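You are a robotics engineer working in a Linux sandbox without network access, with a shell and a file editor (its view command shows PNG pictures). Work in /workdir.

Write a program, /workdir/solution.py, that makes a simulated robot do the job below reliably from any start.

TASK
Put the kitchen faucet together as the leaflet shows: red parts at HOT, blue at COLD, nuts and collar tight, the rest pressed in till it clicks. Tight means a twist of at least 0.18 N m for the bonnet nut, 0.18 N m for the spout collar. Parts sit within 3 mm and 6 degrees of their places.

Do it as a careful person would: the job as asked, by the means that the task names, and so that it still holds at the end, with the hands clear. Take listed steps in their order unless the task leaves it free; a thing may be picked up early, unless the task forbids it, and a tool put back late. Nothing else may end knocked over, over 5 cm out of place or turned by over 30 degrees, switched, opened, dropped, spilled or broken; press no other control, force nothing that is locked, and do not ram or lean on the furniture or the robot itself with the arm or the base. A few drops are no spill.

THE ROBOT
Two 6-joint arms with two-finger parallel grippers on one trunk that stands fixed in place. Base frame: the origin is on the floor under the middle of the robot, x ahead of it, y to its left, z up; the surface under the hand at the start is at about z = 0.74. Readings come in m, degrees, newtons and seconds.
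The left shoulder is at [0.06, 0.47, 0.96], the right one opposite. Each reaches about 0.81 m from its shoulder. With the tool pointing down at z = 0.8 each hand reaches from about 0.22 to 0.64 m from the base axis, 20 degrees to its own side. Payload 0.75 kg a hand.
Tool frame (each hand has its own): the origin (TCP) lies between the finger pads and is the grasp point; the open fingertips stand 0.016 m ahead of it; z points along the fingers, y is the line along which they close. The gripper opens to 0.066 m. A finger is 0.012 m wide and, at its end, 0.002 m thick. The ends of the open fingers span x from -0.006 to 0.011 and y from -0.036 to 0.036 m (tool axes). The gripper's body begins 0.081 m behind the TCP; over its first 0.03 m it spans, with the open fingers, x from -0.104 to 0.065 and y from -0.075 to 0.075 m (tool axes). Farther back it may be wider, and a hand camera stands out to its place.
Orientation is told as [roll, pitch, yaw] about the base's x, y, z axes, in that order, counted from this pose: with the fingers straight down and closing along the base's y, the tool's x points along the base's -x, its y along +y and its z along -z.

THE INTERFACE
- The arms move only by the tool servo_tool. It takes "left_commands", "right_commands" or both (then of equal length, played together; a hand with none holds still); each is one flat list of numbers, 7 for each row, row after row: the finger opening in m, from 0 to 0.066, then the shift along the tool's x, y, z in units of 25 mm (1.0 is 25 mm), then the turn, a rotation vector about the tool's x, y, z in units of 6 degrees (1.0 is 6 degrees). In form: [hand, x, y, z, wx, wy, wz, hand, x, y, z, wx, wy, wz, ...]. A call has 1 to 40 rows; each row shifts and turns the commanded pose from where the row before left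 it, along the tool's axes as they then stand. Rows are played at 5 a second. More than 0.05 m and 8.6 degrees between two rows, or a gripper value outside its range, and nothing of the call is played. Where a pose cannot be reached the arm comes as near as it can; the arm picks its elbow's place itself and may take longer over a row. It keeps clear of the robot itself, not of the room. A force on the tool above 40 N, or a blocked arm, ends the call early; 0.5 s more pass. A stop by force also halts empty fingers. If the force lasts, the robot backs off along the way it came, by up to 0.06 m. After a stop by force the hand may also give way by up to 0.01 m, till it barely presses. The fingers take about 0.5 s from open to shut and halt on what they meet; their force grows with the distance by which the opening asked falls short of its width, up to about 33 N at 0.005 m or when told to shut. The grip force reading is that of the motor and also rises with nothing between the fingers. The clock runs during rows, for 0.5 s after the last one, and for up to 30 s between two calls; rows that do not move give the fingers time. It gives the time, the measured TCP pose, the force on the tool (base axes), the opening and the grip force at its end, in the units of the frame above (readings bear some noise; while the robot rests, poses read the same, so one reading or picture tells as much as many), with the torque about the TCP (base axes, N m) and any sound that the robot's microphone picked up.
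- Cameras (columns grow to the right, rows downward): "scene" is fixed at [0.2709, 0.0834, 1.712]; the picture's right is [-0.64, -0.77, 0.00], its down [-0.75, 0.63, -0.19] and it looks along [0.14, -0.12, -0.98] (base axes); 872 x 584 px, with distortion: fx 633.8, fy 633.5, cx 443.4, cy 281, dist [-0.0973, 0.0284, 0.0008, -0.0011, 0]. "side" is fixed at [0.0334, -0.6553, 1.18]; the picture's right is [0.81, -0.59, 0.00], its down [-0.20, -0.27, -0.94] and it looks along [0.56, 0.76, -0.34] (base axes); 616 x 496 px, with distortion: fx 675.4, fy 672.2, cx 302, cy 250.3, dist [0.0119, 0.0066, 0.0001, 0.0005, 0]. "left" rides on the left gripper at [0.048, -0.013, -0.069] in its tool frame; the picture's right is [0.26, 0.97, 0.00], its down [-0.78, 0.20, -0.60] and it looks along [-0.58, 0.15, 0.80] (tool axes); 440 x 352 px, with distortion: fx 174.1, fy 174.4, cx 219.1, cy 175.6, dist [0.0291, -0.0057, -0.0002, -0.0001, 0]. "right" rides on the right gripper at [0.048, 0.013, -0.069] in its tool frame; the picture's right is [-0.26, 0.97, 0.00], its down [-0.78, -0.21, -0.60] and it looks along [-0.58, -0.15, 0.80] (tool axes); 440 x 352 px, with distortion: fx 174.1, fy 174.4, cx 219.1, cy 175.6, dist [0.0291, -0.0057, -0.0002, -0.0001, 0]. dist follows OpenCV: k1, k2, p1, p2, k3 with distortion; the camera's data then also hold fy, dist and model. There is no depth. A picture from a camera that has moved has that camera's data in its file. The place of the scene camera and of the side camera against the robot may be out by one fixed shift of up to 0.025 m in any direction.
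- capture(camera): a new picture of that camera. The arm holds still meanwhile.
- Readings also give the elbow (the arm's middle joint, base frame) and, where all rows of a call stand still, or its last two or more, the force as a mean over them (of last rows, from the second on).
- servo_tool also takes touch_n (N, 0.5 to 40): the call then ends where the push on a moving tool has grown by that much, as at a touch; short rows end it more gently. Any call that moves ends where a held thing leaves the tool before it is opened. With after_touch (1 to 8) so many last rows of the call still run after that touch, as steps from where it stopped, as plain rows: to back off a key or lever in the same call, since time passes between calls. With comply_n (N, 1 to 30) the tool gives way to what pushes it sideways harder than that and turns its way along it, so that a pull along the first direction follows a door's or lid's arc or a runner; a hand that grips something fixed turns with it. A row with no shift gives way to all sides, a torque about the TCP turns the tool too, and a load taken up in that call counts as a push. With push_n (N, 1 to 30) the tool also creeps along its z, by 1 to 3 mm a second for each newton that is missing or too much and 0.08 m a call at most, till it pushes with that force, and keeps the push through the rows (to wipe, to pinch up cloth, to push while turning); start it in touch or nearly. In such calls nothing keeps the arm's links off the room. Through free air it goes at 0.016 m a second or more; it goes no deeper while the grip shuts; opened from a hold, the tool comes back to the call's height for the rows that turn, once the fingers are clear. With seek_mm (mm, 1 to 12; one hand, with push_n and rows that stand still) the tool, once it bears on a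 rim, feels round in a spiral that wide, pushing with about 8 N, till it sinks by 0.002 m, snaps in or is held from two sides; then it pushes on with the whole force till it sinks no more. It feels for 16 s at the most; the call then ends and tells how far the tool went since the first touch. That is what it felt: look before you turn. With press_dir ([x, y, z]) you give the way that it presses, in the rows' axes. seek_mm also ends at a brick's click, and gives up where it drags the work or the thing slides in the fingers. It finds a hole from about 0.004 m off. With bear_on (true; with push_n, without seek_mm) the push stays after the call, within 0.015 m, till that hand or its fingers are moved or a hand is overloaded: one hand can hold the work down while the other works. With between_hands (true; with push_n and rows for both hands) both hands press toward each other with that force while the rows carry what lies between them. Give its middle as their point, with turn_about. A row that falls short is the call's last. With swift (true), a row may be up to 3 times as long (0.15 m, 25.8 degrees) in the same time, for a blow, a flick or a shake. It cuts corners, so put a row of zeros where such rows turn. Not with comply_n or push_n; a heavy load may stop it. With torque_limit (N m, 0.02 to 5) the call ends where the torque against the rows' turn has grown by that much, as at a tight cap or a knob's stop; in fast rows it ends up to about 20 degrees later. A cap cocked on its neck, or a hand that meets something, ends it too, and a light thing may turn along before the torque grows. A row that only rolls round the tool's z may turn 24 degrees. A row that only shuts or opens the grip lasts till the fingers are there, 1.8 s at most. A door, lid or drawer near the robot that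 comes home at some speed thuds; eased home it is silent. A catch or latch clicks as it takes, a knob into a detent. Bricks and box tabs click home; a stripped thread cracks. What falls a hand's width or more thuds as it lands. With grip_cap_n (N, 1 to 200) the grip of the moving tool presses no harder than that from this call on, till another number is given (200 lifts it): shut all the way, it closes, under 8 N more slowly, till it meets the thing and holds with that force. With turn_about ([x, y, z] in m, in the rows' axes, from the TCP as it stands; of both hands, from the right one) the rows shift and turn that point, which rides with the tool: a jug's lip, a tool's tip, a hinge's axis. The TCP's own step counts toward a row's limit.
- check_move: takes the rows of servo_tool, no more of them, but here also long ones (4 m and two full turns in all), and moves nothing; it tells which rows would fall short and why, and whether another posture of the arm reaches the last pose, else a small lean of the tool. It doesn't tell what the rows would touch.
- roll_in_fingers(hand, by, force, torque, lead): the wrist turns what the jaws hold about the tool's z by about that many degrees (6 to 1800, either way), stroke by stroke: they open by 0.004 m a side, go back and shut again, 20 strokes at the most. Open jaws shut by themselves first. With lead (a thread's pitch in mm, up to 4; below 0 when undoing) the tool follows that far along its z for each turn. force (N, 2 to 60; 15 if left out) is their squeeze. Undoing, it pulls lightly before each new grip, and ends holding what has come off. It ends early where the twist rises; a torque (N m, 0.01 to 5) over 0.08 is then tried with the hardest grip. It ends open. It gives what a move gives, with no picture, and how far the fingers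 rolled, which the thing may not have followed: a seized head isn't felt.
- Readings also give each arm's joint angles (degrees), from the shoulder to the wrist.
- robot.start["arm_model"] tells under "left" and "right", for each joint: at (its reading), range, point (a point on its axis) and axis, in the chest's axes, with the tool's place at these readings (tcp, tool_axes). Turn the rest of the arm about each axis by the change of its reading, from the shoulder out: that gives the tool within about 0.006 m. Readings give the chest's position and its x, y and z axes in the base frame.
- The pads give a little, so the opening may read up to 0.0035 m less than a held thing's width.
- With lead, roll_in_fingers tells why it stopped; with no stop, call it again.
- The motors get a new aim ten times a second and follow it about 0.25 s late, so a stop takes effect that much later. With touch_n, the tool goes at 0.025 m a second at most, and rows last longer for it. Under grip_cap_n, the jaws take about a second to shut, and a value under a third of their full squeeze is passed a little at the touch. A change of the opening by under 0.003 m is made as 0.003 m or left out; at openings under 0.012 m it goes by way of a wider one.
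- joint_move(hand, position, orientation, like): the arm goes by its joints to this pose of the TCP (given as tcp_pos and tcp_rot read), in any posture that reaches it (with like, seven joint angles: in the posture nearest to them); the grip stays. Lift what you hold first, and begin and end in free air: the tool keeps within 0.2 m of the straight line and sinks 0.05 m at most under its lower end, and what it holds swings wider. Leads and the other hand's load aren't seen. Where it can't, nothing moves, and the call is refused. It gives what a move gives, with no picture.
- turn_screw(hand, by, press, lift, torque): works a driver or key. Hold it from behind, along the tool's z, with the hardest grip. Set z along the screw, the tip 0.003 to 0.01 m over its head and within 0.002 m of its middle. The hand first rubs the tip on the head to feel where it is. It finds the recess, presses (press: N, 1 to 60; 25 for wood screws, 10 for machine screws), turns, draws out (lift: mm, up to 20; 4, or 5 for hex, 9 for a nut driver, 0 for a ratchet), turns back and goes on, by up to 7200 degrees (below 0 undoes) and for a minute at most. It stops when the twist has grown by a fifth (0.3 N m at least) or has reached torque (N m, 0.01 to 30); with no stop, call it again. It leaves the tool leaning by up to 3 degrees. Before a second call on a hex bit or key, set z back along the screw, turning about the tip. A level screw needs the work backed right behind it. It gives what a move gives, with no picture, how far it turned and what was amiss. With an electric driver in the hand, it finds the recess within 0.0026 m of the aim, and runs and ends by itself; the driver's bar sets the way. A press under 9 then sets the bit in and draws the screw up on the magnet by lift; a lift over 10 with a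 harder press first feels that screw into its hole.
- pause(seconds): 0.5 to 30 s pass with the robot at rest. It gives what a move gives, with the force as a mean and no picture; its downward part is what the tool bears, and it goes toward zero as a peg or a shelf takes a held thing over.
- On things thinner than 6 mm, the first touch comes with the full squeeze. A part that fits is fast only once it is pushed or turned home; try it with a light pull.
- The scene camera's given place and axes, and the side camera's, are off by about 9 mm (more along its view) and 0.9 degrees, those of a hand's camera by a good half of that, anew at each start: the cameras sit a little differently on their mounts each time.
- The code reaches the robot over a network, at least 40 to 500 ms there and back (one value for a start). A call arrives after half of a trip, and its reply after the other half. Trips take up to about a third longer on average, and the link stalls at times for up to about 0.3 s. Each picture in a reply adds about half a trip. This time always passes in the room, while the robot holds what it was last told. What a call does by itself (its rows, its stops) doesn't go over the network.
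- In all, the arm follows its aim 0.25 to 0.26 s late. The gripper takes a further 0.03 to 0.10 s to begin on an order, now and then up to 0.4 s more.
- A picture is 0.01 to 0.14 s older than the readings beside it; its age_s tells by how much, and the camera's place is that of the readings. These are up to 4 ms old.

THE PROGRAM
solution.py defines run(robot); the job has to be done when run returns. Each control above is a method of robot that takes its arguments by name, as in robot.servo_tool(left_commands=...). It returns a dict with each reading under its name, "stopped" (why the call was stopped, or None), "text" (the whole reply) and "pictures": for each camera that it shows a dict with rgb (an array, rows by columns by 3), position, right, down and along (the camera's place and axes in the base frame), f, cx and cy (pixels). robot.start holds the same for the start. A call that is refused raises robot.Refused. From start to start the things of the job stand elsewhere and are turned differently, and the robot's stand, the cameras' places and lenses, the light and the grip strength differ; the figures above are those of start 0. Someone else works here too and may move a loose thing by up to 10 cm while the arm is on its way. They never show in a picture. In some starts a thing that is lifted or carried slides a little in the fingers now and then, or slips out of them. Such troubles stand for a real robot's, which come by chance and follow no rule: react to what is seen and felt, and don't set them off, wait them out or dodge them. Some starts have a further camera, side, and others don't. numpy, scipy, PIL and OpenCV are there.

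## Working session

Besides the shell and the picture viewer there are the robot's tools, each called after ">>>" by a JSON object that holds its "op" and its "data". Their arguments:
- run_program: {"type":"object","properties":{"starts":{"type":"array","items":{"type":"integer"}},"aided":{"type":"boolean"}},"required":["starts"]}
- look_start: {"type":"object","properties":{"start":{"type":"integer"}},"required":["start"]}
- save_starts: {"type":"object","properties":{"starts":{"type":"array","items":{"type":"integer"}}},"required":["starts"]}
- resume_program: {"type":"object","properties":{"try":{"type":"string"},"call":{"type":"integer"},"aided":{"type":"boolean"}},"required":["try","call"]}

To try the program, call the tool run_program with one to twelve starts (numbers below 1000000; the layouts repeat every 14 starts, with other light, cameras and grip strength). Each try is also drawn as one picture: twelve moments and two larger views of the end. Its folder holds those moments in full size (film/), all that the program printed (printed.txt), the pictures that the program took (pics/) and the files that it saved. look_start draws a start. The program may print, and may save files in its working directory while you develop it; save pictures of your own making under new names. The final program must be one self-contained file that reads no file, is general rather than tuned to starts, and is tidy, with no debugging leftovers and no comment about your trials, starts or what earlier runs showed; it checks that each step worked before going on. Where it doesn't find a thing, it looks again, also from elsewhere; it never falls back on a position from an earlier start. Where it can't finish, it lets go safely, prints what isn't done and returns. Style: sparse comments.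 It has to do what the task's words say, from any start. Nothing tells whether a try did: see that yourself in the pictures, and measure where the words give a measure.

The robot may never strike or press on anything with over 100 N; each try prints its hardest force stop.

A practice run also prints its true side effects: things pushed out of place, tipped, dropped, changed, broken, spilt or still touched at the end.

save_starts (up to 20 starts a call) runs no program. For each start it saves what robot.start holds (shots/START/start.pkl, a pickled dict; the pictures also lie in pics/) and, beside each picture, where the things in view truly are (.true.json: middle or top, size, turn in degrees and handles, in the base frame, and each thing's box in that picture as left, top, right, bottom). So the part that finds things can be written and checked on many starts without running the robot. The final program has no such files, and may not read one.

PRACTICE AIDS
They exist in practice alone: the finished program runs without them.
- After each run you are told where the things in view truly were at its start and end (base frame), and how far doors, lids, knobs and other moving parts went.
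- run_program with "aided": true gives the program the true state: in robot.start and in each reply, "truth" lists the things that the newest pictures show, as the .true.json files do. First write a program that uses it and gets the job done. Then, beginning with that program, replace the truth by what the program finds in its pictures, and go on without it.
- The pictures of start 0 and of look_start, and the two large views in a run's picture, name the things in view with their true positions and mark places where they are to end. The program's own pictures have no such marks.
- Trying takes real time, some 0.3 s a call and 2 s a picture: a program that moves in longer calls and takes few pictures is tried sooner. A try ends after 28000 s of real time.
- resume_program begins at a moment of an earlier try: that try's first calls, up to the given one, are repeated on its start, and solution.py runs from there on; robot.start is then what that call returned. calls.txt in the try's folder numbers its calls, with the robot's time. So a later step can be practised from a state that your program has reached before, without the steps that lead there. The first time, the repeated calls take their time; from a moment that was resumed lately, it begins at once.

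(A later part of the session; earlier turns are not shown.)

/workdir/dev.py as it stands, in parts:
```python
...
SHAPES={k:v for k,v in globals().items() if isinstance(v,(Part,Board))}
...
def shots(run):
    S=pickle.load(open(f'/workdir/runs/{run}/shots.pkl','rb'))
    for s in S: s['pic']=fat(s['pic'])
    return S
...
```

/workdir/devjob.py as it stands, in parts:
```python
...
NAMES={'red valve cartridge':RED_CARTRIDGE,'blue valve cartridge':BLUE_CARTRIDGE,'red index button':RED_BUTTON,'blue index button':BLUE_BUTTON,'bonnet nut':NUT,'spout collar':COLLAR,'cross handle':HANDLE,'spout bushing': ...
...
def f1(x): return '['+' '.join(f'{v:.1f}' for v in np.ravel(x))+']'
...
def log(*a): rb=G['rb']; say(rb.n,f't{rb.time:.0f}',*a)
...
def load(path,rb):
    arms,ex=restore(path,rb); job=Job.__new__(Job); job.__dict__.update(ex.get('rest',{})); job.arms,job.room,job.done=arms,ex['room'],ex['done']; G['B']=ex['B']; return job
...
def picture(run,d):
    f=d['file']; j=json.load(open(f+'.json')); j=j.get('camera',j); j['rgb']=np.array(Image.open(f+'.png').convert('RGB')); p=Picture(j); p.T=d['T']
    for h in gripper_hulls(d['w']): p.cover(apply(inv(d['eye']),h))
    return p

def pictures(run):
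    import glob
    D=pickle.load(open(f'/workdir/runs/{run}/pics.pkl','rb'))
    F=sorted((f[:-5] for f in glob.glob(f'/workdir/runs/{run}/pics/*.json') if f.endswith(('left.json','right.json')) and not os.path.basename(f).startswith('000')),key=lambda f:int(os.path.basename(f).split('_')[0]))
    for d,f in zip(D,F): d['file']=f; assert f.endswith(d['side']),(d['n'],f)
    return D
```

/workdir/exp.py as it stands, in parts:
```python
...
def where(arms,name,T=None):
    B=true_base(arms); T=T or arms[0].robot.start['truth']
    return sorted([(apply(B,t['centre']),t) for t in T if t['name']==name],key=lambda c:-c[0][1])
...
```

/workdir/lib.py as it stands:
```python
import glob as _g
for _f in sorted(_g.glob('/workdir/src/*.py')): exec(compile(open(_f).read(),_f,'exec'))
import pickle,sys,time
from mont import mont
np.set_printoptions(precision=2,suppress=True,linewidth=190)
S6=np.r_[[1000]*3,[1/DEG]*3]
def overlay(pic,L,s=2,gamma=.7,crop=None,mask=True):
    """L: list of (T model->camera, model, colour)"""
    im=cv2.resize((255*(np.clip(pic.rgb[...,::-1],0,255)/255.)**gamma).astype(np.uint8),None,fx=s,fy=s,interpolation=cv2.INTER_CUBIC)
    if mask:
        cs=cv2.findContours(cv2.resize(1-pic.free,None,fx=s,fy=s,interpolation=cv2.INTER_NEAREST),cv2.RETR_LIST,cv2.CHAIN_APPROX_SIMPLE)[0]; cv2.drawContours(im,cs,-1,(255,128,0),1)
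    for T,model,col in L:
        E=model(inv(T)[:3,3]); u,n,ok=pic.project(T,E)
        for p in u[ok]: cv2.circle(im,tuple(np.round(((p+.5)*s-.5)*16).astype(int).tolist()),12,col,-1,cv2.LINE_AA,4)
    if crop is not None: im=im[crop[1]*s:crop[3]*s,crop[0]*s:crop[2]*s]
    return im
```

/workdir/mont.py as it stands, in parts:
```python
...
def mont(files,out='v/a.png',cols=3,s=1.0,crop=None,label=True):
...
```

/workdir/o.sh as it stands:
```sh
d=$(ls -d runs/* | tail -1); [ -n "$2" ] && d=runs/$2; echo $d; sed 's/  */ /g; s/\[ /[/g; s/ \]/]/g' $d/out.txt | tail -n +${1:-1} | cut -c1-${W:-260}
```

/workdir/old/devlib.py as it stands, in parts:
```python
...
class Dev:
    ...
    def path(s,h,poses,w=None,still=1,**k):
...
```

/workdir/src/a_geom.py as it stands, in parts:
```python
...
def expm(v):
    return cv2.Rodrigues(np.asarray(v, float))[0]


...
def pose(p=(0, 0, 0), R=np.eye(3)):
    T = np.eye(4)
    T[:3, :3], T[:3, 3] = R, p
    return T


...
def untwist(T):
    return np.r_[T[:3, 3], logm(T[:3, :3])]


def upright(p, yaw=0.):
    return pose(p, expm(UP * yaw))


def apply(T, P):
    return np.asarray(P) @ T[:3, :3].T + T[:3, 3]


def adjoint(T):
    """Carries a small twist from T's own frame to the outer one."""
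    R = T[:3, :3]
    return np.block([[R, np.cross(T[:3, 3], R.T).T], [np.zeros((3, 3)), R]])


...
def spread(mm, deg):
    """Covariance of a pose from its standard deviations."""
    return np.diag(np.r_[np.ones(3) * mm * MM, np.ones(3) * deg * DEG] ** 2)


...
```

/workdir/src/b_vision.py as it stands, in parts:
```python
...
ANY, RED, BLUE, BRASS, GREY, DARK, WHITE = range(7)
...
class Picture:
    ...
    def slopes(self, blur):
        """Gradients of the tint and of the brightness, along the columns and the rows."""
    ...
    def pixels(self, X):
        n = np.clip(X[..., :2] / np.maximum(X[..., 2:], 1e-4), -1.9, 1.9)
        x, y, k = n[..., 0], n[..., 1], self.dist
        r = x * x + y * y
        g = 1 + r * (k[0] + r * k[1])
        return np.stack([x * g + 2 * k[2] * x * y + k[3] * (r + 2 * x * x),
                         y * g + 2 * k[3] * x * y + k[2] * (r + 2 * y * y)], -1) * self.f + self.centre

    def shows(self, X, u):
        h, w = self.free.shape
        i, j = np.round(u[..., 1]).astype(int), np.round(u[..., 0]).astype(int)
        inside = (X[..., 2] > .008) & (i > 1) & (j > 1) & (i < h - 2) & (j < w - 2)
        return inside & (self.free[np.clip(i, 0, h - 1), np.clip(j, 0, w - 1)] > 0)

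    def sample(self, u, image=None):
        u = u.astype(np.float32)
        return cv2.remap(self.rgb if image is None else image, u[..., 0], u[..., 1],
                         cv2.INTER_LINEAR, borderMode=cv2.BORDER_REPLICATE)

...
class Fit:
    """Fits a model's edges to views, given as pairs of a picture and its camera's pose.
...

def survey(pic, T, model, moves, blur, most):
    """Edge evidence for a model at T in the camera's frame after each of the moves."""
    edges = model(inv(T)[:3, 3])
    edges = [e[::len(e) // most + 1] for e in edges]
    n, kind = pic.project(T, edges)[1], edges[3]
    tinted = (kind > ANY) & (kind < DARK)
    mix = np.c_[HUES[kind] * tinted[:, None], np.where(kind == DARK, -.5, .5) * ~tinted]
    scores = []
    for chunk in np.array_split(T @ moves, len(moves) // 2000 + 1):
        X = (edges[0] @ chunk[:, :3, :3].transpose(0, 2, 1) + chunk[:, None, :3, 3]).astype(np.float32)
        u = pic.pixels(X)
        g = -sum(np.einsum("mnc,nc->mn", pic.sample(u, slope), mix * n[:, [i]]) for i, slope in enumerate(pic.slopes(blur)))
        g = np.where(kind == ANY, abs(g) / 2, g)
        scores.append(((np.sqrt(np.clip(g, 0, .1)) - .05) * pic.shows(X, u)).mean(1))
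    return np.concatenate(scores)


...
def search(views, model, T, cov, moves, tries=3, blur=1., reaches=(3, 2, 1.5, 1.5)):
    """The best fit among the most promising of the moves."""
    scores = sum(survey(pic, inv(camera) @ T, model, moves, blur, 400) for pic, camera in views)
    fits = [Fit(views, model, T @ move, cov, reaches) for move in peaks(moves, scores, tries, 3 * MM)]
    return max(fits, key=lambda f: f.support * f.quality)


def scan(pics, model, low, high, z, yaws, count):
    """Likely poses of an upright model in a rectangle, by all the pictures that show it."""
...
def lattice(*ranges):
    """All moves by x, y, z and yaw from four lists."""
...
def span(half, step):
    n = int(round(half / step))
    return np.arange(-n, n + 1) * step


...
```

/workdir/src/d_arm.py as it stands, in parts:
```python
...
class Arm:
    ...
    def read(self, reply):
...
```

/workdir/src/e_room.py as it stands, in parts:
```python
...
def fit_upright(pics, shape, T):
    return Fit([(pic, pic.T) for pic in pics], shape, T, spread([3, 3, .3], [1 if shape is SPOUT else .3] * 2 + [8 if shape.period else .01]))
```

View /workdir/v/a.png

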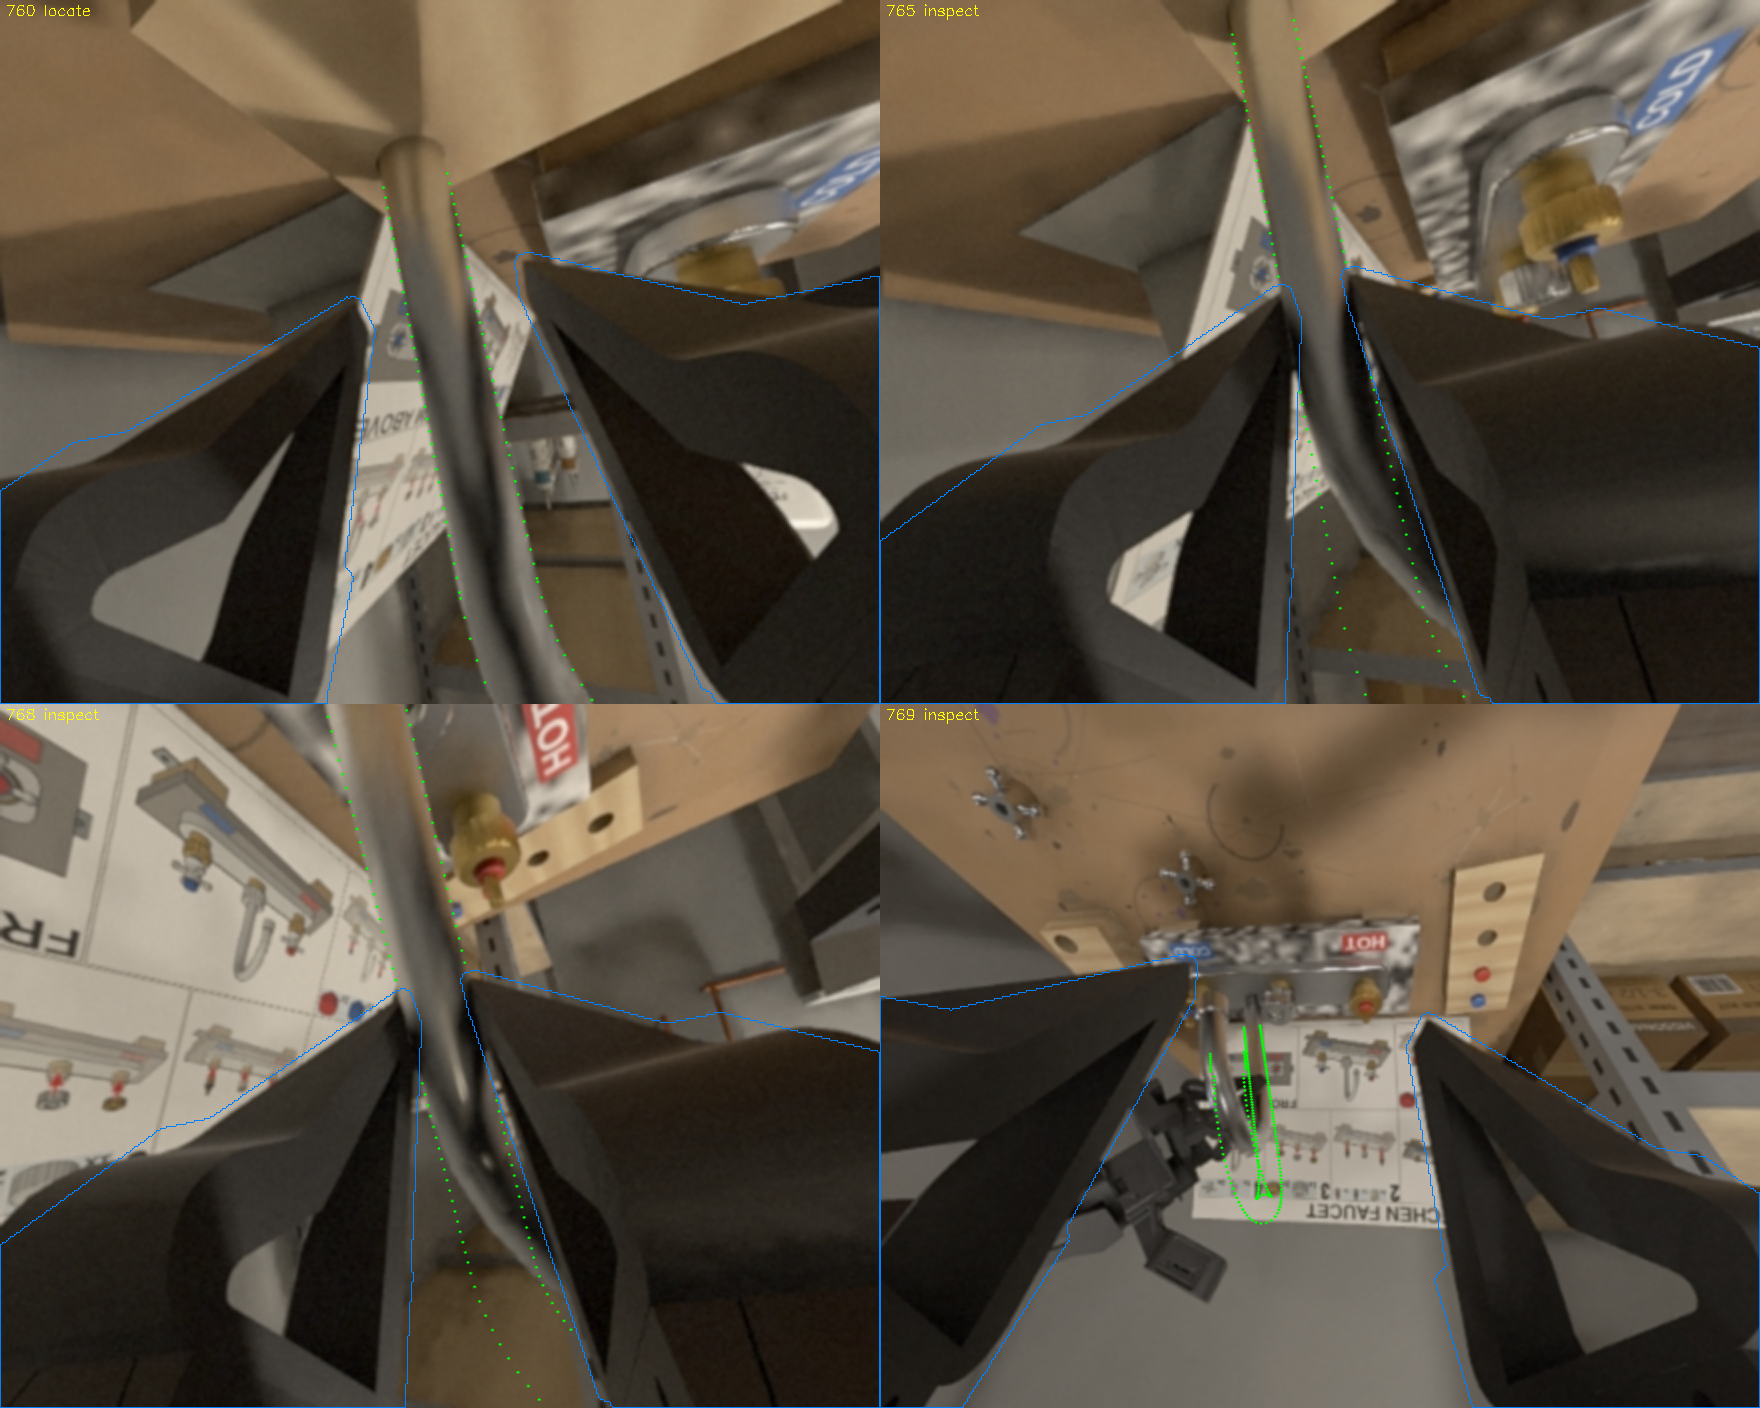

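```bash
cd /workdir && cat > tev.py <<'E'
"""lists jumps in the true places that happen while no hand is near, and stops/sounds"""
import pickle,sys,numpy as np,glob
def events(run):
    L=pickle.load(open(f'{run}/log.pkl','rb')); last={}; tcp={}; w={}
    for n,name,k,r in L:
        for s in('left','right'):
            if s+'_tcp_pos' in r: tcp[s]=np.array(r[s+'_tcp_pos']); w[s]=r[s+'_width']
        if r.get('stopped') or (r.get('heard') and r['heard']!='snap'): print(' ',n,r.get('time'),'stopped:',str(r.get('stopped'))[:150],'heard:',r.get('heard'))
        cur={}
        for t in r.get('truth') or []: cur.setdefault(t['name'],[]).append(t)
        for nm,ts in cur.items():
            old=last.get(nm,[])
            if len(ts)>=len(old):
                for t in ts:
                    if len(old)==len(ts) and len(tcp)==2:
                        o=min(old,key=lambda o:np.linalg.norm(np.subtract(o['centre'],t['centre'])))
                        d=np.subtract(t['centre'],o['centre']); near=min(np.linalg.norm(p-t['centre']) for p in tcp.values())
                        if np.linalg.norm(d)>.006 and near>(.1 if 'goose' in nm else .04): print(' ',n,r.get('time'),nm,o['centre'],'->',t['centre'],'tilt',t['tilt'],'yaw',o['yaw'],t['yaw'],f'near {near:.2f}')
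                last[nm]=ts
for run in sorted(glob.glob('/workdir/runs/'+sys.argv[1]+'*')):
    try: print(run.split('/')[-1]); events(run)
    except Exception as e: print('  ',repr(e)[:80])
E
python tev.py 026 | cut -c1-200; python tev.py 025 | cut -c1-200; cat t37.py
```

```text
026_start28
   FileNotFoundError(2, 'No such file or directory')
026_start29
026_start31
  1254 2492.1 stopped: stopped in row 3 (left hand): the force on the tool passed its limit at 40 N (the readings are from after the stop); the commanded pose is now the mea heard: None
  1676 3122.1 stopped: stopped in row 3 (left hand): the force on the tool passed its limit at 40 N (the readings are from after the stop); the commanded pose is now the mea heard: None
  1695 3150.7 stopped: stopped in row 3 (left hand): the force on the tool passed its limit at 40 N (the readings are from after the stop); the commanded pose is now the mea heard: None
  1710 3174.6 stopped: stopped in row 3 (left hand): the force on the tool passed its limit at 40 N (the readings are from after the stop); the commanded pose is now the mea heard: None
  1781 3286.3 stopped: stopped in row 3 (left hand): the force on the tool passed its limit at 40 N (the readings are from after the stop); the commanded pose is now the mea heard: None
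026_start32
026_start35
   FileNotFoundError(2, 'No such file or directory')
026_start36
   FileNotFoundError(2, 'No such file or directory')
026_start37
   FileNotFoundError(2, 'No such file or directory')
026_start38
025_start28
025_start30
  339 675.5 stopped: stopped in row 11 (left hand): the force on the tool passed its limit at 40 N (the readings are from after the stop); the commanded pose is now the me heard: None
  400 743.3 stopped: stopped in row 2 (left hand): the force on the tool passed its limit at 40 N (the readings are from after the stop); the commanded pose is now the mea heard: None
  431 774.0 stopped: stopped in row 5 (left hand): the force on the tool passed its limit at 41 N (the readings are from after the stop); the commanded pose is now the mea heard: None
  461 803.8 stopped: stopped in row 4 (left hand): the force on the tool passed its limit at 40 N (the readings are from after the stop); the commanded pose is now the mea heard: None
  489 830.7 stopped: stopped in row 2 (left hand): the force on the tool passed its limit at 40 N (the readings are from after the stop); the commanded pose is now the mea heard: None
  526 866.9 stopped: stopped in row 2 (left hand): the force on the tool passed its limit at 40 N (the readings are from after the stop); the commanded pose is now the mea heard: None
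  552 893.6 stopped: stopped in row 2 (left hand): the force on the tool passed its limit at 40 N (the readings are from after the stop); the commanded pose is now the mea heard: None
  582 923.3 stopped: stopped in row 4 (left hand): the force on the tool passed its limit at 40 N (the readings are from after the stop); the commanded pose is now the mea heard: None
  605 946.3 stopped: stopped in row 2 (left hand): the force on the tool passed its limit at 40 N (the readings are from after the stop); the commanded pose is now the mea heard: None
  636 977.5 stopped: stopped in row 6 (left hand): the force on the tool passed its limit at 40 N (the readings are from after the stop); the commanded pose is now the mea heard: None
from exp import *
class R: pass
for n in map(int,sys.argv[1:]):
    run=_g.glob(f'runs/02[23]_start{n}')[0][5:] if 0 else __import__('glob').glob(f'runs/02[23]_start{n}')[0][5:]
    arms,ex=restore(f'runs/{run}/ck_cal.pkl',R()); S=[s for s in shots(run) if s['ok']]; pics=[s['pic'] for s in S]
    tru={}
    for s in S:
        for t in s['truth']: tru[t['name'],tuple(np.round(t['centre'],2))]=t
    room=true_room(tru.values(),true_base(arms))
    for sh,low,high,z,yaws,k in [(NUT,(-.26,-.33),(-.04,.33),TABLE,[0],4),(COLLAR,(-.26,-.33),(-.04,.33),TABLE,[0],4),(HANDLE,(-.26,-.33),(-.04,.33),TABLE,np.arange(6)*15*DEG,4),
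        (RED_CARTRIDGE,(-.2,.15),(.12,.33),.744,[0],3),(BLUE_CARTRIDGE,(-.2,.15),(.12,.33),.744,[0],3),(RED_BUTTON,(-.2,.15),(.12,.33),.753,[0],3),(BLUE_BUTTON,(-.2,.15),(.12,.33),.753,[0],3),
        (BUSHING,(-.2,-.35),(.12,-.16),.764,[0],3),(SPOUT,(-.1,-.33),(.15,-.15),.742,span(30*DEG,6*DEG),3)]:
        t=time.process_time(); C=scan(pics,sh,low,high,z,yaws,k); t1=time.process_time()-t; out=''
        for T in C:
            f=Fit([(p,p.T) for p in pics if norm(p.T[:3,3]-T[:3,3])<.45],sh,T,spread([3,3,.3],[.3,.3,8 if sh.period else .01]))
            th=min(room.things,key=lambda t:norm((t.p-f.T[:3,3])[:2])+(t.shape in(SPOUT_BOARD,CARTRIDGE_BOARD))); d=norm((th.p-f.T[:3,3])[:2])*1000
            out+=f" | {'OK' if th.shape is sh and d<15 else th.shape.name[:9] if d<25 else '--'} {f.quality:.2f} {f.support:.0f}"
            if th.shape is sh and sh.period and d<15: out+=f" y{np.degrees(wrap(logm((inv(th.T)@f.T)[:3,:3])[2],sh.period)):.1f}"
        print(n,sh.name.ljust(15),f'{t1:.1f} {time.process_time()-t-t1:.1f}',out)
```

```bash
cd /workdir && cat > t43.py <<'E'
from devjob import *
run=sys.argv[1]; D=pictures(run)[:16]; pics=[picture(run,d) for d in D]
tp=np.array(eval(sys.argv[2])); sh=BUSHING
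for T in scan(pics,sh,*BENCH,.764,[0],5):
    f=fit_upright([p for p in pics if norm(p.T[:3,3]-T[:3,3])<.45],sh,T); print(f.T[:3,3]*1000,f.quality,f.support)
T=upright(tp); ims=[]
f=fit_upright(pics,sh,T); print('true',f.T[:3,3]*1000,f.quality,f.support); T=f.T
for p in pics:
    X=apply(inv(p.T),T[:3,3]+[0,0,.025])[None]; u=p.pixels(X)
    if p.shows(X,u)[0]:
        g=fit_upright([p],sh,T); x,y=np.clip(u[0].astype(int),30,[410,322]); im=overlay(p,[(inv(p.T)@T,sh,(0,255,0))],6,crop=(x-30,y-30,x+30,y+30)); cv2.putText(im,f'{norm(X):.2f} q{g.quality:.2f} s{g.support:.0f}',(5,15),0,.5,(0,255,255),1); ims.append(im)
mont(ims,cols=4)
E
rm -f v/*.png; python t43.py 026_start32 "(-.11,-.285,.764)"
```

```text
[  1.71 144.41 764.03] 0.21773342643406376 197.26648434926176
[-31.93  65.   764.05] 0.2092009052288873 236.8154247191004
[ -33.16 -106.87  764.03] 0.2431524489294852 287.649347083581
[-31.01 146.34 764.02] 0.16782388416166225 171.01253796073382
[-27.77  85.49 763.92] 0.2424819327182383 280.79407808772
true [-109.63 -285.11  764.13] 0.562102544382389 337.26152662943343
```

View /workdir/v/a.png

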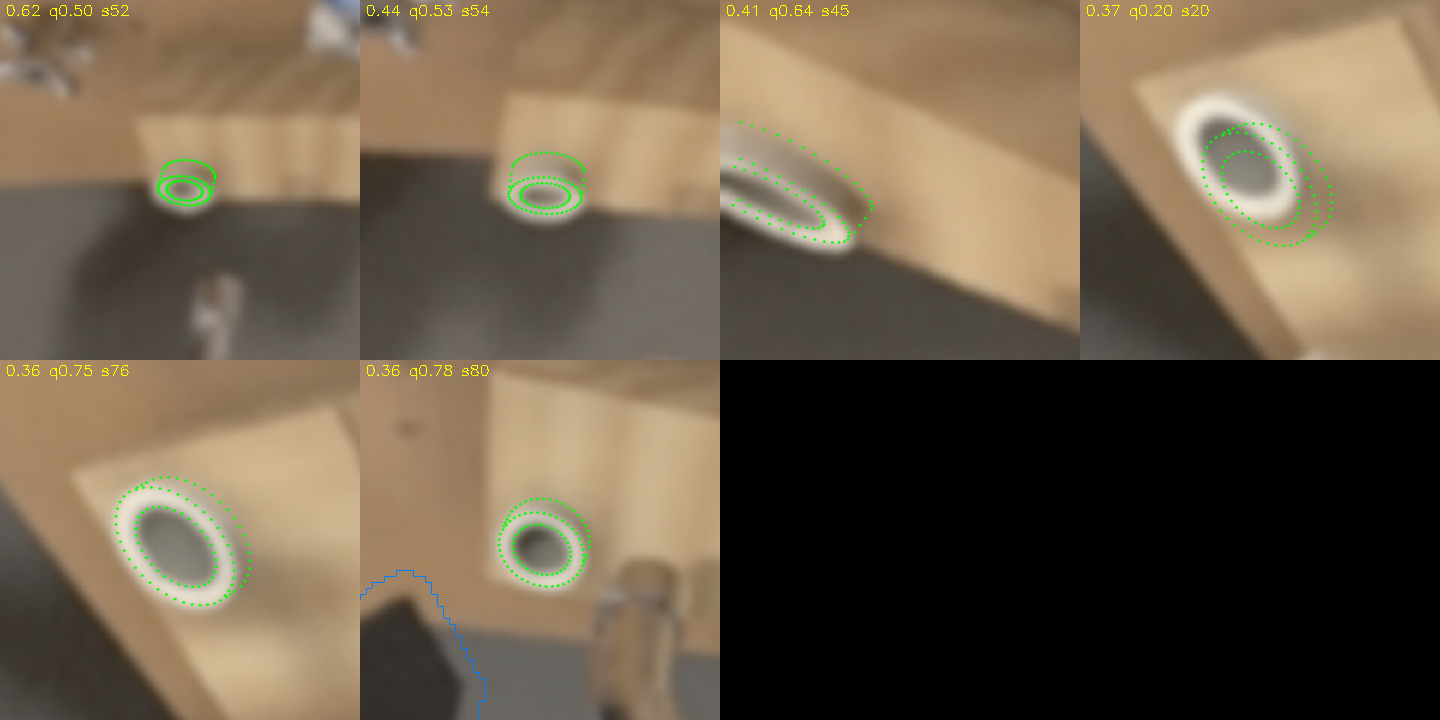

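```bash
cd /workdir && python - <<'E'
s=open('src/b_vision.py').read()
old=s[s.index("        g = -sum(np.einsum(\"mnc,nc->mn\""):s.index("    return np.concatenate(scores)")]
new='''        gx, gy = (np.einsum("mnc,nc->mn", pic.sample(u, slope), mix) for slope in pic.slopes(blur))
        across, along = -gx * n[:, 0] - gy * n[:, 1], abs(gx * n[:, 1] - gy * n[:, 0])
        across, along = np.where(kind == ANY, abs(across) / 2, across), np.where(kind == ANY, along / 2, along / 4)
        gain = np.sqrt(np.clip(across, 0, .1)) - KA * np.sqrt(np.minimum(along, .1)) - KB
        scores.append((gain * pic.shows(X, u)).mean(1))
'''
s=s.replace(old,new).replace("def survey(","KA, KB = 1, .01\n\n\ndef survey(")
open('src/b_vision.py','w').write(s)
E
cat > t44.py <<'E'
from devjob import *
import glob
def dataset(run):
    if os.path.exists(f'runs/{run}/pics.pkl'):
        pics=[picture(run,d) for d in pictures(run)[:16]]; L=pickle.load(open(f'runs/{run}/log.pkl','rb')); tr=[t for l in L[:40] for t in l[-1].get('truth') or []]
    else:
        S=[s for s in shots(run) if s['ok']]; pics=[s['pic'] for s in S]; tr=[t for s in S for t in s['truth']]
    tru={(t['name'],tuple(np.round(t['centre'],2))):t for t in tr}
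    return pics,[(NAMES[t['name']],np.array(t['centre'][:2])-[.5093,.0005]) for t in tru.values() if t['name'] in NAMES]
if __name__=='__main__':
  for run in sys.argv[1:]:
    pics,tru=dataset(run)
    for ka,kb in((0,.05),(1,.01),(.7,.02)):
        lib.KA,lib.KB=ka,kb; out=f'{run} {ka}: '
        for sh,z in((BUSHING,.764),(NUT,TABLE),(COLLAR,TABLE),(RED_CARTRIDGE,.744),(BLUE_BUTTON,.753)):
            C=scan(pics,sh,*BENCH,z,[0],12)
            out+=sh.name[-6:]+' '+str([next((i for i,T in enumerate(C) if norm(T[:2,3]-p)<.009),'-') for s,p in tru if s is sh])+' '
        print(out,flush=True)
E
ls -d runs/022*; time python t44.py 026_start32 026_start38 026_start31 026_start29
```

```text
runs/022_start28
runs/022_start29
runs/022_start30
runs/022_start31
runs/022_start32
runs/022_start33
runs/022_start34
026_start32 0: ushing ['-'] et nut [0, 1] collar [0] tridge [0] button [0] 
026_start32 1: ushing [0] et nut [1, 0] collar [0] tridge [0] button [0] 
026_start32 0.7: ushing [2] et nut [1, 0] collar [0] tridge [0] button [0] 
026_start38 0: ushing [0] et nut [1, 0] collar [0] tridge [0] button [0] 
026_start38 1: ushing [0] et nut [1, 0] collar [0] tridge [0] button [0] 
026_start38 0.7: ushing [0] et nut [1, 0] collar [0] tridge [0] button [0] 
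026_start31 0: ushing [0] et nut [1, 0] collar [0] tridge [0] button [0] 
026_start31 1: ushing [0] et nut [1, 0] collar [0] tridge [0] button [0] 
026_start31 0.7: ushing [0] et nut [1, 0] collar [0] tridge [0] button [0] 
026_start29 0: ushing [2] et nut [1, 0] collar [0] tridge [0] button [0] 
026_start29 1: ushing [0] et nut [1, 0] collar [0] tridge [0] button [0] 
026_start29 0.7: ushing [0] et nut [1, 0] collar [0] tridge [0] button [0] 
real	1m29.572s
user	1m28.915s
sys	0m0.165s
```

```bash
cd /workdir && for r in 026_start29 026_start38; do W=200 sh o.sh 1 $r | grep -E "stroke|CHECK|STEP" | awk '/stroke /{s="";for(i=4;i<=NF&&$i!="l"&&$i!="r";i++)s=s" "$i; printf "%s |",s; next}{print "\n"$0}' | grep -v '^$' | cut -c1-420; done
```

```text
39 t85 STEP 0 spout bushing cpu 40
82 t177 CHECK spout bushing reg[0.1 0.0 0.1] rise 0.3 q 0.76 yaw -30.0 | true-est [0.3 -0.1 0.0] yaw -25 tilt 0
82 t177 STEP 1 red cartridge cpu 59
118 t232 CHECK red cartridge reg[-0.1 -0.1 -0.0] rise 0.7 q 0.72 yaw -14.9 | true-est [0.2 -0.7 0.0] yaw -24 tilt 0
118 t232 STEP 2 blue cartridge cpu 62
230 t471 CHECK blue cartridge reg[0.0 -0.2 -0.2] rise 0.4 q 0.65 yaw -44.9 | true-est [0.5 -0.5 0.0] yaw -58 tilt 0
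230 t471 STEP 3 spout collar cpu 119
273 t580 strokes left 28.0 [-16. -76.]
 12 9 5 | 11 9 15 | 10 11 13 | 11 8 12 | 10 8 10 | 8 14 13 | 8 9 12 | 7 9 17 | 9 9 10 | 8 10 17 | 8 6 12 | 14 7 9 | 9 11 11 | 12 6 12 | 9 11 11 | 11 10 14 | 8 9 13 | 10 10 10 | 33 30 59 | 62 |
403 t849 CHECK spout collar reg- rise 1.5 q 0.67 yaw -0.0 | true-est [0.3 -0.1 0.3] yaw 4 tilt 0
403 t849 STEP 4 bonnet nut cpu 179
440 t909 strokes left 20.0 [21. -99.]
 6 10 8 12 15 8 | 13 11 6 10 14 11 | 8 9 10 5 12 17 | 11 13 6 12 11 12 | 11 13 8 11 12 10 | 9 9 8 6 9 10 | 12 11 10 13 12 18 | 11 7 8 7 9 14 | 10 9 8 7 10 -1 | 31 -15 23 9 52 23 | 53 -4 33 3 53 18 | 69 63 |
553 t1152 CHECK bonnet nut reg- rise 0.2 q 0.60 yaw 0.0 | true-est [0.2 -0.7 0.0] yaw -50 tilt 0
553 t1152 STEP 5 bonnet nut cpu 184
594 t1225 strokes right 20.0 [89. -11.]
 11 8 12 16 14 | 10 12 10 14 12 | 9 15 -1 14 13 | 16 8 12 14 15 | 10 -7 11 7 12 | 10 9 10 12 12 | 14 9 10 9 16 | 13 6 13 16 15 | 5 0 9 11 10 | 9 5 7 10 14 | 9 10 10 14 14 | 12 5 14 9 21 | 43 54 -6 51 28 | 1 68 59 |
715 t1477 CHECK bonnet nut reg[-0.1 -0.2 -0.0] rise 0.3 q 0.68 yaw -0.0 | true-est [0.5 -0.5 0.0] yaw -53 tilt 0
715 t1477 STEP 6 spout cpu 192
767 t1560 CHECK spout reg[-0.1 -0.0 -0.1] rise -2.6 q 0.78 yaw 0.5 | true-est [1.8 -0.1 0.0] yaw 0 tilt 0
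767 t1560 STEP 7 cross handle cpu 197
816 t1640 CHECK cross handle reg[-0.1 -0.1 -0.2] rise 0.9 q 0.67 yaw 2.5 | true-est [0.2 -0.7 0.3] yaw -1 tilt 0
816 t1640 STEP 8 cross handle cpu 200
846 t1694 CHECK cross handle reg[-0.1 -0.1 -0.2] rise 0.1 q 0.58 yaw -1.6 | true-est [0.5 -0.5 0.3] yaw -1 tilt 1
846 t1694 STEP 9 red button cpu 203
885 t1757 CHECK red button reg[-0.1 0.1 -0.0] rise -0.1 q 0.67 yaw -15.1 | true-est [0.2 -0.7 -0.3] yaw -25 tilt 0
885 t1757 STEP 10 blue button cpu 206
935 t1881 CHECK blue button reg[-0.4 -0.1 0.1] rise -0.1 q 0.59 yaw -60.0 | true-est [0.5 -0.5 -0.3] yaw -67 tilt 0
39 t99 STEP 0 spout bushing cpu 38
132 t277 CHECK spout bushing reg[-0.0 -0.0 -0.1] rise -0.5 q 0.65 yaw -29.8 | true-est [0.7 0.3 0.0] yaw -45 tilt 0
132 t277 STEP 1 red cartridge cpu 57
213 t490 CHECK red cartridge reg[-0.1 0.0 -0.1] rise 0.2 q 0.63 yaw -15.0 | true-est [0.5 0.7 0.0] yaw 0 tilt 0
213 t490 STEP 2 blue cartridge cpu 103
270 t658 CHECK blue cartridge reg[0.0 0.3 -0.1] rise -0.7 q 0.69 yaw -44.6 | true-est [0.9 -0.1 0.0] yaw -32 tilt 0
270 t658 STEP 3 spout collar cpu 170
296 t719 strokes right 28.0 [77. 17.]
 9 9 11 | 8 13 13 | 10 9 14 | 11 9 15 | 10 8 12 | 5 11 11 | 8 10 11 | 9 6 14 | 10 8 13 | 15 10 12 | 11 9 15 | 8 11 10 | 9 11 12 | 11 11 3 | 8 10 8 | 7 8 11 | 6 12 13 | 11 5 -7 | -2 52 40 | 18 61 43 | 4 58 35 | 17 53 28 | 26 79 80 |
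442 t1067 CHECK spout collar reg- rise 0.6 q 0.62 yaw -0.0 | true-est [0.7 0.3 0.3] yaw -28 tilt 0
442 t1067 STEP 4 bonnet nut cpu 177
467 t1126 strokes left 20.0 [11. -89.]
 10 9 6 10 15 | 7 3 8 17 14 | 11 7 6 11 7 | 6 11 7 15 13 | 11 9 8 5 13 | 7 12 10 13 11 | 9 5 7 13 11 | 7 11 6 11 14 | 9 5 6 9 12 | 7 7 9 11 12 | 11 8 12 7 15 | 9 11 5 61 42 | 22 55 3 38 38 | 22 78 28 34 67 | 26 72 32 -13 67 | 27 35 66 58 |
598 t1441 CHECK bonnet nut reg[-0.2 -0.2 0.1] rise 0.1 q 0.69 yaw -0.0 | true-est [0.5 0.7 0.0] yaw -7 tilt 0
598 t1441 STEP 5 bonnet nut cpu 183
622 t1499 strokes right 10.0 [90. -10.]
 11 12 10 11 10 | 9 11 6 11 11 | 11 9 13 8 11 | 10 8 12 11 9 | 10 8 10 7 6 | 9 4 8 11 14 | 14 10 9 13 9 | 8 11 10 12 12 | 12 7 16 12 10 | 10 5 9 11 11 | 11 10 11 7 12 | 8 8 7 58 36 | 14 51 8 33 34 | 15 56 25 34 43 | 19 74 21 4 41 | 28 97 73 |
754 t1820 CHECK bonnet nut reg[0.2 0.2 -0.6] rise 0.1 q 0.65 yaw 0.0 | true-est [0.9 -0.1 0.0] yaw -66 tilt 0
754 t1820 STEP 6 spout cpu 190
```

```bash
cd /workdir && python - <<'E'
def sub(f,*pairs):
    s=open(f).read()
    for a,b in zip(pairs[::2],pairs[1::2]):
        assert s.count(a)==1,(f,a,s.count(a)); s=s.replace(a,b)
    open(f,'w').write(s)
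open('ed.py','w').write('''def sub(f,*pairs):
    s=open(f).read()
    for a,b in zip(pairs[::2],pairs[1::2]):
        assert s.count(a)==1,(f,a,s.count(a)); s=s.replace(a,b)
    open(f,'w').write(s)
def between(f,a,b,new):
    s=open(f).read(); assert s.count(a)==1,(a,s.count(a)); i=s.index(a); j=s.index(b,i+1) if b else len(s); open(f,'w').write(s[:i]+new+s[j:])
''')
sub('src/b_vision.py',"KA, KB = 1, .01\n\n\n","","- KA * np.sqrt(np.minimum(along, .1)) - KB","- np.sqrt(np.minimum(along, .1)) - .01")
E
cat > t45.py <<'E'
from devjob import *
# in-hand fits, offline
run=sys.argv[1]; D=pictures(run); 
for i,d in enumerate(D):
    if d['tag']=='inspect' and d['held'] is not None and d['L'][0][0] in sys.argv[2].split(','):
        p=picture(run,d); name=d['L'][0][0]; model=SHAPES[name]
        if D[i-1]['tag']=='locate': gripped=d['held']
        views=[(p,d['eye'])]
        pads=inv(gripped)@pose(PAD,expm([np.pi/2,0,0]))
        cov=lambda deg: adjoint(pads)@spread([1.5,1.5,.3],[.6,.6,deg])@adjoint(pads).T+spread(.01,[.01,.01,2])
        sl=lattice([0],[0],-np.arange(-.006,.08,.003),[0]) if 'SPOUT' in name else lattice([0],[0],[0],[0])
        slides=(pads@lattice(*[span(.006 if 'SPOUT' in name else .009,.003 if 'SPOUT' in name else .0015)]*2,[0],span(20*DEG,4*DEG))@inv(pads))[:,None]@sl
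        t=time.process_time(); fit,slid=Fit(views,model,gripped,cov(.7)),search(views,model,gripped,cov(3),slides.reshape(-1,4,4),5)
        print(d['n'],f'{fit.quality:.2f} {fit.support:.0f}',f1(untwist(inv(gripped)@fit.T)*S6),f'{slid.quality:.2f} {slid.support:.0f}',f1(untwist(inv(gripped)@slid.T)*S6),f'{time.process_time()-t:.1f}')
E
python t45.py 026_start38 HELD_SPOUT; python t45.py 026_start29 HELD_SPOUT;  python t45.py 026_start31 HELD_SPOUT; python t45.py 026_start29 HANDLE,RED_BUTTON,BLUE_BUTTON
```

```text
765 0.51 49 [-0.8 -1.4 0.1 -0.1 0.3 0.0] 0.72 56 [-2.7 -7.3 -40.6 -4.0 1.5 -0.4] 0.3
768 0.27 25 [0.7 -0.1 -0.0 -0.1 -0.4 -0.0] 0.54 43 [0.6 -0.4 -45.1 -3.5 0.7 -0.1] 0.3
775 0.23 21 [0.6 -0.0 -0.2 -0.1 -0.3 -0.0] 0.38 42 [14.0 44.5 -68.4 19.2 -6.0 -0.3] 0.3
781 0.12 11 [0.2 0.1 -0.2 -0.1 -0.1 -0.0] 0.23 23 [10.2 35.0 -60.6 11.0 -3.3 -0.1] 0.3
728 0.74 73 [-0.3 0.6 -1.1 -0.0 0.1 -0.9] 0.71 69 [-0.2 1.1 -1.1 -0.1 0.1 -0.4] 0.3
731 0.61 60 [-0.1 1.0 -0.5 -0.0 -0.0 -0.5] 0.41 45 [-0.2 -3.0 -13.0 -5.3 0.2 0.8] 0.3
738 0.71 68 [-0.3 0.5 -0.7 -0.1 -0.0 -0.0] 0.70 70 [-0.4 -1.0 -2.5 -1.1 0.1 -1.3] 0.3
743 0.73 68 [-0.2 0.5 -0.5 -0.1 -0.0 -0.0] 0.70 69 [-0.3 0.1 -1.1 -0.8 0.0 -1.2] 0.3
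746 0.73 69 [-0.2 0.5 -0.5 -0.1 -0.0 -0.0] 0.66 68 [-0.3 -0.6 -2.7 -1.1 0.1 -1.2] 0.3
751 0.65 61 [0.5 -0.3 -0.2 -0.1 -0.5 0.0] 0.54 53 [-0.2 -4.6 3.8 -9.1 0.1 0.2] 0.3
756 0.57 53 [0.5 0.2 0.1 -0.0 -0.5 0.0] 0.48 47 [0.2 -7.7 1.6 -10.6 -0.3 0.1] 0.3
836 0.79 74 [-0.2 0.3 0.2 0.1 -0.0 0.0] 0.59 58 [-0.2 -0.5 6.4 -5.8 0.2 -0.3] 0.3
839 0.74 69 [-0.1 0.3 -0.0 0.0 -0.0 -0.0] 0.79 73 [-0.0 0.9 -2.7 0.0 -0.1 -0.0] 0.3
846 0.72 67 [-0.1 0.1 0.1 -0.1 -0.1 0.0] 0.81 75 [-0.1 0.9 -5.3 0.1 -0.0 -0.0] 0.3
853 0.75 70 [-0.0 0.1 0.2 -0.0 -0.1 0.0] 0.77 72 [0.1 0.7 -6.3 0.1 -0.1 0.0] 0.3
859 0.74 68 [0.0 -0.0 -0.4 -0.2 -0.2 0.0] 0.63 61 [-0.8 -12.6 10.4 -12.9 0.6 -0.2] 0.3
866 0.73 69 [0.0 -0.1 -0.4 -0.3 -0.1 -0.0] 0.55 53 [-0.5 -8.5 3.5 -9.6 0.5 -0.3] 0.3
874 0.59 55 [0.1 0.0 -0.0 -0.0 -0.2 0.0] 0.55 55 [-0.3 -5.1 4.8 -8.2 0.3 -0.0] 0.3
880 0.63 60 [-0.3 0.4 -0.0 -0.0 0.0 0.0] 0.55 54 [-0.7 -7.3 9.1 -9.7 0.5 -0.2] 0.3
780 0.49 46 [0.5 -0.5 0.7 -0.1 -0.0 -0.0] 0.50 53 [5.7 -5.9 -0.3 -10.3 -9.9 -0.3] 0.1
782 0.41 39 [0.3 -0.3 0.5 0.0 -0.1 -0.0] 0.65 66 [1.3 -1.4 2.7 -7.1 -7.0 -0.5] 0.1
788 0.36 35 [0.2 -0.2 0.5 0.0 0.0 0.1] 0.62 65 [3.1 -3.2 1.2 -7.9 -7.7 -0.3] 0.1
793 0.35 34 [0.3 -0.3 0.3 -0.0 -0.0 0.3] 0.62 68 [10.3 -10.3 -2.1 -14.5 -14.3 -1.3] 0.1
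798 0.36 35 [0.4 -0.3 0.4 -0.0 -0.0 -0.3] 0.64 69 [5.6 -5.8 0.3 -11.0 -10.4 0.4] 0.1
803 0.43 41 [0.4 -0.4 0.4 -0.0 -0.0 -0.5] 0.64 66 [1.8 -1.8 2.6 -7.7 -7.6 -1.4] 0.1
828 0.43 41 [0.1 0.1 -0.1 0.1 -0.0 0.5] 0.53 53 [3.7 3.7 -0.3 8.7 -8.6 -0.5] 0.1
830 0.37 35 [-0.4 -0.5 -0.1 0.0 -0.0 0.7] 0.70 70 [2.7 2.8 0.3 8.0 -8.1 0.4] 0.1
836 0.40 38 [-0.4 -0.4 -0.2 0.1 -0.1 0.9] 0.59 59 [3.7 3.6 -0.1 9.0 -9.0 0.3] 0.1
859 0.54 11 [-0.0 -0.0 -0.3 -0.0 0.0 -0.0] 0.57 12 [0.6 -0.2 -2.1 2.0 3.4 -0.0] 0.1
861 0.58 13 [-0.2 0.1 -0.3 -0.0 0.0 -0.0] 0.59 13 [0.6 -0.3 -2.5 2.2 3.8 0.0] 0.1
867 0.60 13 [-0.2 0.0 -0.4 -0.0 -0.0 -0.0] 0.68 15 [-0.3 0.1 0.0 -0.5 -0.9 0.0] 0.1
872 0.64 14 [-0.3 0.1 -0.3 0.0 0.0 -0.0] 0.63 14 [-0.5 0.2 0.0 -0.1 -0.1 -0.0] 0.1
877 0.58 13 [-0.3 0.1 -0.3 0.0 0.0 -0.0] 0.58 13 [-1.8 0.8 0.9 1.8 3.2 0.0] 0.1
895 0.83 17 [0.2 -0.2 0.5 -0.0 -0.0 0.0] 0.54 12 [2.4 -0.7 -2.5 -1.0 -3.7 0.0] 0.1
897 0.93 20 [0.2 -0.2 0.4 -0.0 -0.0 0.0] 0.93 21 [1.0 -0.4 -0.8 -0.1 -0.4 0.0] 0.1
917 0.96 20 [-0.1 -0.2 0.2 0.1 0.0 0.0] 0.96 20 [-0.3 0.8 -0.2 3.5 0.9 -0.0] 0.1
919 0.62 12 [-0.2 0.4 -0.3 0.0 0.0 0.0] 0.49 10 [-0.0 -0.1 -2.5 -11.2 -2.9 0.0] 0.1
922 0.66 13 [-0.1 -0.1 -0.2 0.0 0.0 0.0] 0.56 15 [1.3 -5.1 -3.6 0.5 0.1 -0.0] 0.1
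927 0.66 13 [-0.1 -0.0 -0.3 0.0 0.0 0.0] 0.58 12 [-1.6 6.2 -3.9 11.6 3.0 -0.1] 0.1
```

```bash
cd /workdir && for r in 026_start29 026_start31; do W=200 sh o.sh 1 $r | sed -n '/STEP 7/,/STEP 9/p' | grep -E "pick|grip|inspect|snap|CHECK" | cut -c1-190; done
```

```text
767 t1560 pick left cross handle [-169.3 -67.3 740.2] az -27 lean 20 strain 0.7
777 t1581 grip l F[4.9 -13.1 -1.1] Mz 0.07 w 26.7 30.7 
780 t1585 inspect-SLID reg[-0.1 0.0 -0.1] q 0.54 s 57 d [0.1 -0.1 -0.9 -0.0 -11.9 -0.3] w 25.5 foot[-166.2 35.7 -56.7] tilt[-10.6 5.0] yaw 20.2 | true-est [-1.4 0.7 -10.3] yaw 18 tilt 14
782 t1593 inspect reg[-0.2 0.2 -0.1] q 0.59 s 63 d [0.2 0.0 -0.4 0.1 -0.1 0.5] w 25.5 foot[0.4 0.7 47.7] tilt[0.2 0.1] yaw -0.2 | true-est [0.8 -1.4 -2.7] yaw -1 tilt 2
788 t1601 inspect reg[0.0 -0.4 -0.1] q 0.61 s 63 d [0.0 0.0 0.0 -0.1 -0.1 -0.6] w 25.5 foot[-0.1 -0.9 34.1] tilt[-0.2 -0.1] yaw 0.5 | true-est [1.3 -0.8 -2.1] yaw -1 tilt 2
793 t1608 inspect reg[-0.0 -0.0 0.0] q 0.62 s 65 d [-0.1 -0.1 0.2 0.1 0.0 0.8] w 25.5 foot[0.1 0.8 34.1] tilt[-0.5 0.0] yaw -0.2 | true-est [1.1 -1.4 -3.1] yaw -1 tilt 2
798 t1614 inspect reg[-0.1 -1.1 -0.2] q 0.66 s 70 d [0.2 0.0 -0.3 -0.1 -0.0 -2.1] w 25.5 foot[0.1 0.3 34.6] tilt[-0.2 0.1] yaw 1.9 | true-est [1.1 -1.0 -4.6] yaw -1 tilt 2
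803 t1620 inspect reg[0.1 1.2 0.2] q 0.57 s 60 d [-0.2 0.0 0.4 0.2 -0.1 2.3] w 25.5 foot[2.2 -1.8 36.0] tilt[-0.6 0.2] yaw -1.5 | true-est [1.0 -0.9 -3.0] yaw -2 tilt 3
812 t1634 push 8 l F[-4.8 5.5 9.4] Mz -0.13 w 25.2 foot[-0.7 1.2 16.1] tilt[0.1 -0.1] yaw 0.0 snap
816 t1640 CHECK cross handle reg[-0.1 -0.1 -0.2] rise 0.9 q 0.67 yaw 2.5 | true-est [0.2 -0.7 0.3] yaw -1 tilt 0
816 t1640 pick right cross handle [-177.7 -157.0 740.2] az 45 lean 20 strain 0.3
825 t1658 grip r F[-0.7 0.3 3.8] Mz -0.01 w 26.7 29.9 
828 t1662 inspect-SLID reg[0.0 0.1 0.1] q 0.53 s 53 d [0.3 -0.0 0.8 0.0 -12.3 0.4] w 25.5 foot[-175.9 -52.7 -57.2] tilt[-8.4 -8.5] yaw 0.2 | true-est [-2.6 -3.0 -7.8] yaw 1 tilt 12
830 t1669 inspect reg[-0.1 -0.1 -0.1] q 0.68 s 68 d [0.3 0.0 -0.4 -0.1 0.1 -0.6] w 25.5 foot[1.8 0.9 56.4] tilt[-0.6 -0.3] yaw 0.4 | true-est [0.6 -0.4 -0.4] yaw 0 tilt 1
836 t1678 inspect reg[-0.1 -0.1 0.0] q 0.61 s 61 d [0.2 -0.0 -0.1 -0.0 -0.2 -0.3] w 25.5 foot[0.3 -0.2 32.0] tilt[-0.0 -0.2] yaw 0.0 | true-est [1.2 -0.3 -1.0] yaw -1 tilt 1
842 t1688 push 16 r F[-4.8 -4.4 14.8] Mz 0.15 w 25.5 foot[-0.4 -0.9 15.5] tilt[0.0 0.2] yaw 0.3 snap
846 t1694 CHECK cross handle reg[-0.1 -0.1 -0.2] rise 0.1 q 0.58 yaw -1.6 | true-est [0.5 -0.5 0.3] yaw -1 tilt 1
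891 t1907 pick left cross handle [-206.1 -79.0 740.1] az -101 lean 20 strain 0.6
899 t1934 grip l F[-5.3 10.5 2.7] Mz -0.04 w 27.6 33.0 
902 t1938 inspect-SLID reg- q 0.61 s 61 d [-1.6 -0.1 -1.8 -0.4 -2.2 -1.2] w 27.6 foot[-207.9 17.9 -57.0] tilt[0.4 1.9] yaw 37.9 | true-est [1.2 1.7 -3.0] yaw 38 tilt 2
904 t1951 inspect reg[1.5 -1.0 -1.1] q 0.63 s 62 d [-0.2 -0.1 0.4 -0.2 0.0 -0.2] w 27.3 foot[-2.3 0.7 45.9] tilt[0.2 -0.2] yaw 90.0 | true-est [0.3 0.0 -1.9] yaw 89 tilt 1
910 t1959 inspect reg[0.2 -0.1 -0.1] q 0.60 s 60 d [0.1 0.0 -0.0 -0.1 -0.0 -0.5] w 27.3 foot[0.1 0.6 35.4] tilt[-0.1 0.1] yaw 90.7 | true-est [0.9 0.1 -1.4] yaw 89 tilt 1
920 t1978 push 28 l F[0.7 -0.8 22.1] Mz -0.08 w 27.0 foot[-1.0 1.2 16.0] tilt[0.4 -0.4] yaw 90.0 snap
924 t1985 CHECK cross handle reg[-0.1 0.0 -0.2] rise 1.0 q 0.65 yaw 91.0 | true-est [0.0 -0.3 0.3] yaw 89 tilt 0
924 t1985 pick right cross handle [-194.7 -225.6 740.0] az 75 lean 20 strain 1.4
939 t2016 grip r F[-3.2 -2.4 2.6] Mz -0.02 w 26.5 33.1 
942 t2020 inspect-SLID reg[-0.0 0.0 -0.0] q 0.62 s 66 d [-3.0 -0.3 3.2 0.1 -11.1 0.7] w 25.5 foot[-189.7 -117.1 -49.9] tilt[-4.1 -10.0] yaw 28.8 | true-est [-1.9 -6.3 -3.1] yaw 28 tilt 8
944 t2027 inspect reg[0.3 -0.1 -0.4] q 0.59 s 62 d [1.1 0.1 -1.3 -0.1 -0.1 -0.5] w 25.5 foot[-1.4 -1.6 49.1] tilt[0.1 -0.2] yaw 0.7 | true-est [-1.3 -0.5 0.9] yaw -1 tilt 2
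947 t2031 inspect reg[-0.1 0.0 -0.1] q 0.54 s 57 d [0.1 -0.0 -0.0 -0.0 0.1 -0.0] w 25.5 foot[0.3 0.2 34.6] tilt[-0.1 -0.0] yaw -0.1 | true-est [-1.0 -0.4 0.4] yaw -1 tilt 1
954 t2044 push 16 r F[2.8 2.7 14.2] Mz -0.05 w 25.2 foot[0.6 -0.0 13.1] tilt[-0.2 -0.1] yaw -0.1 snap
958 t2050 CHECK cross handle reg[0.1 -0.1 -0.1] rise 0.9 q 0.59 yaw -2.5 | true-est [0.3 -0.1 0.3] yaw -1 tilt 0
```

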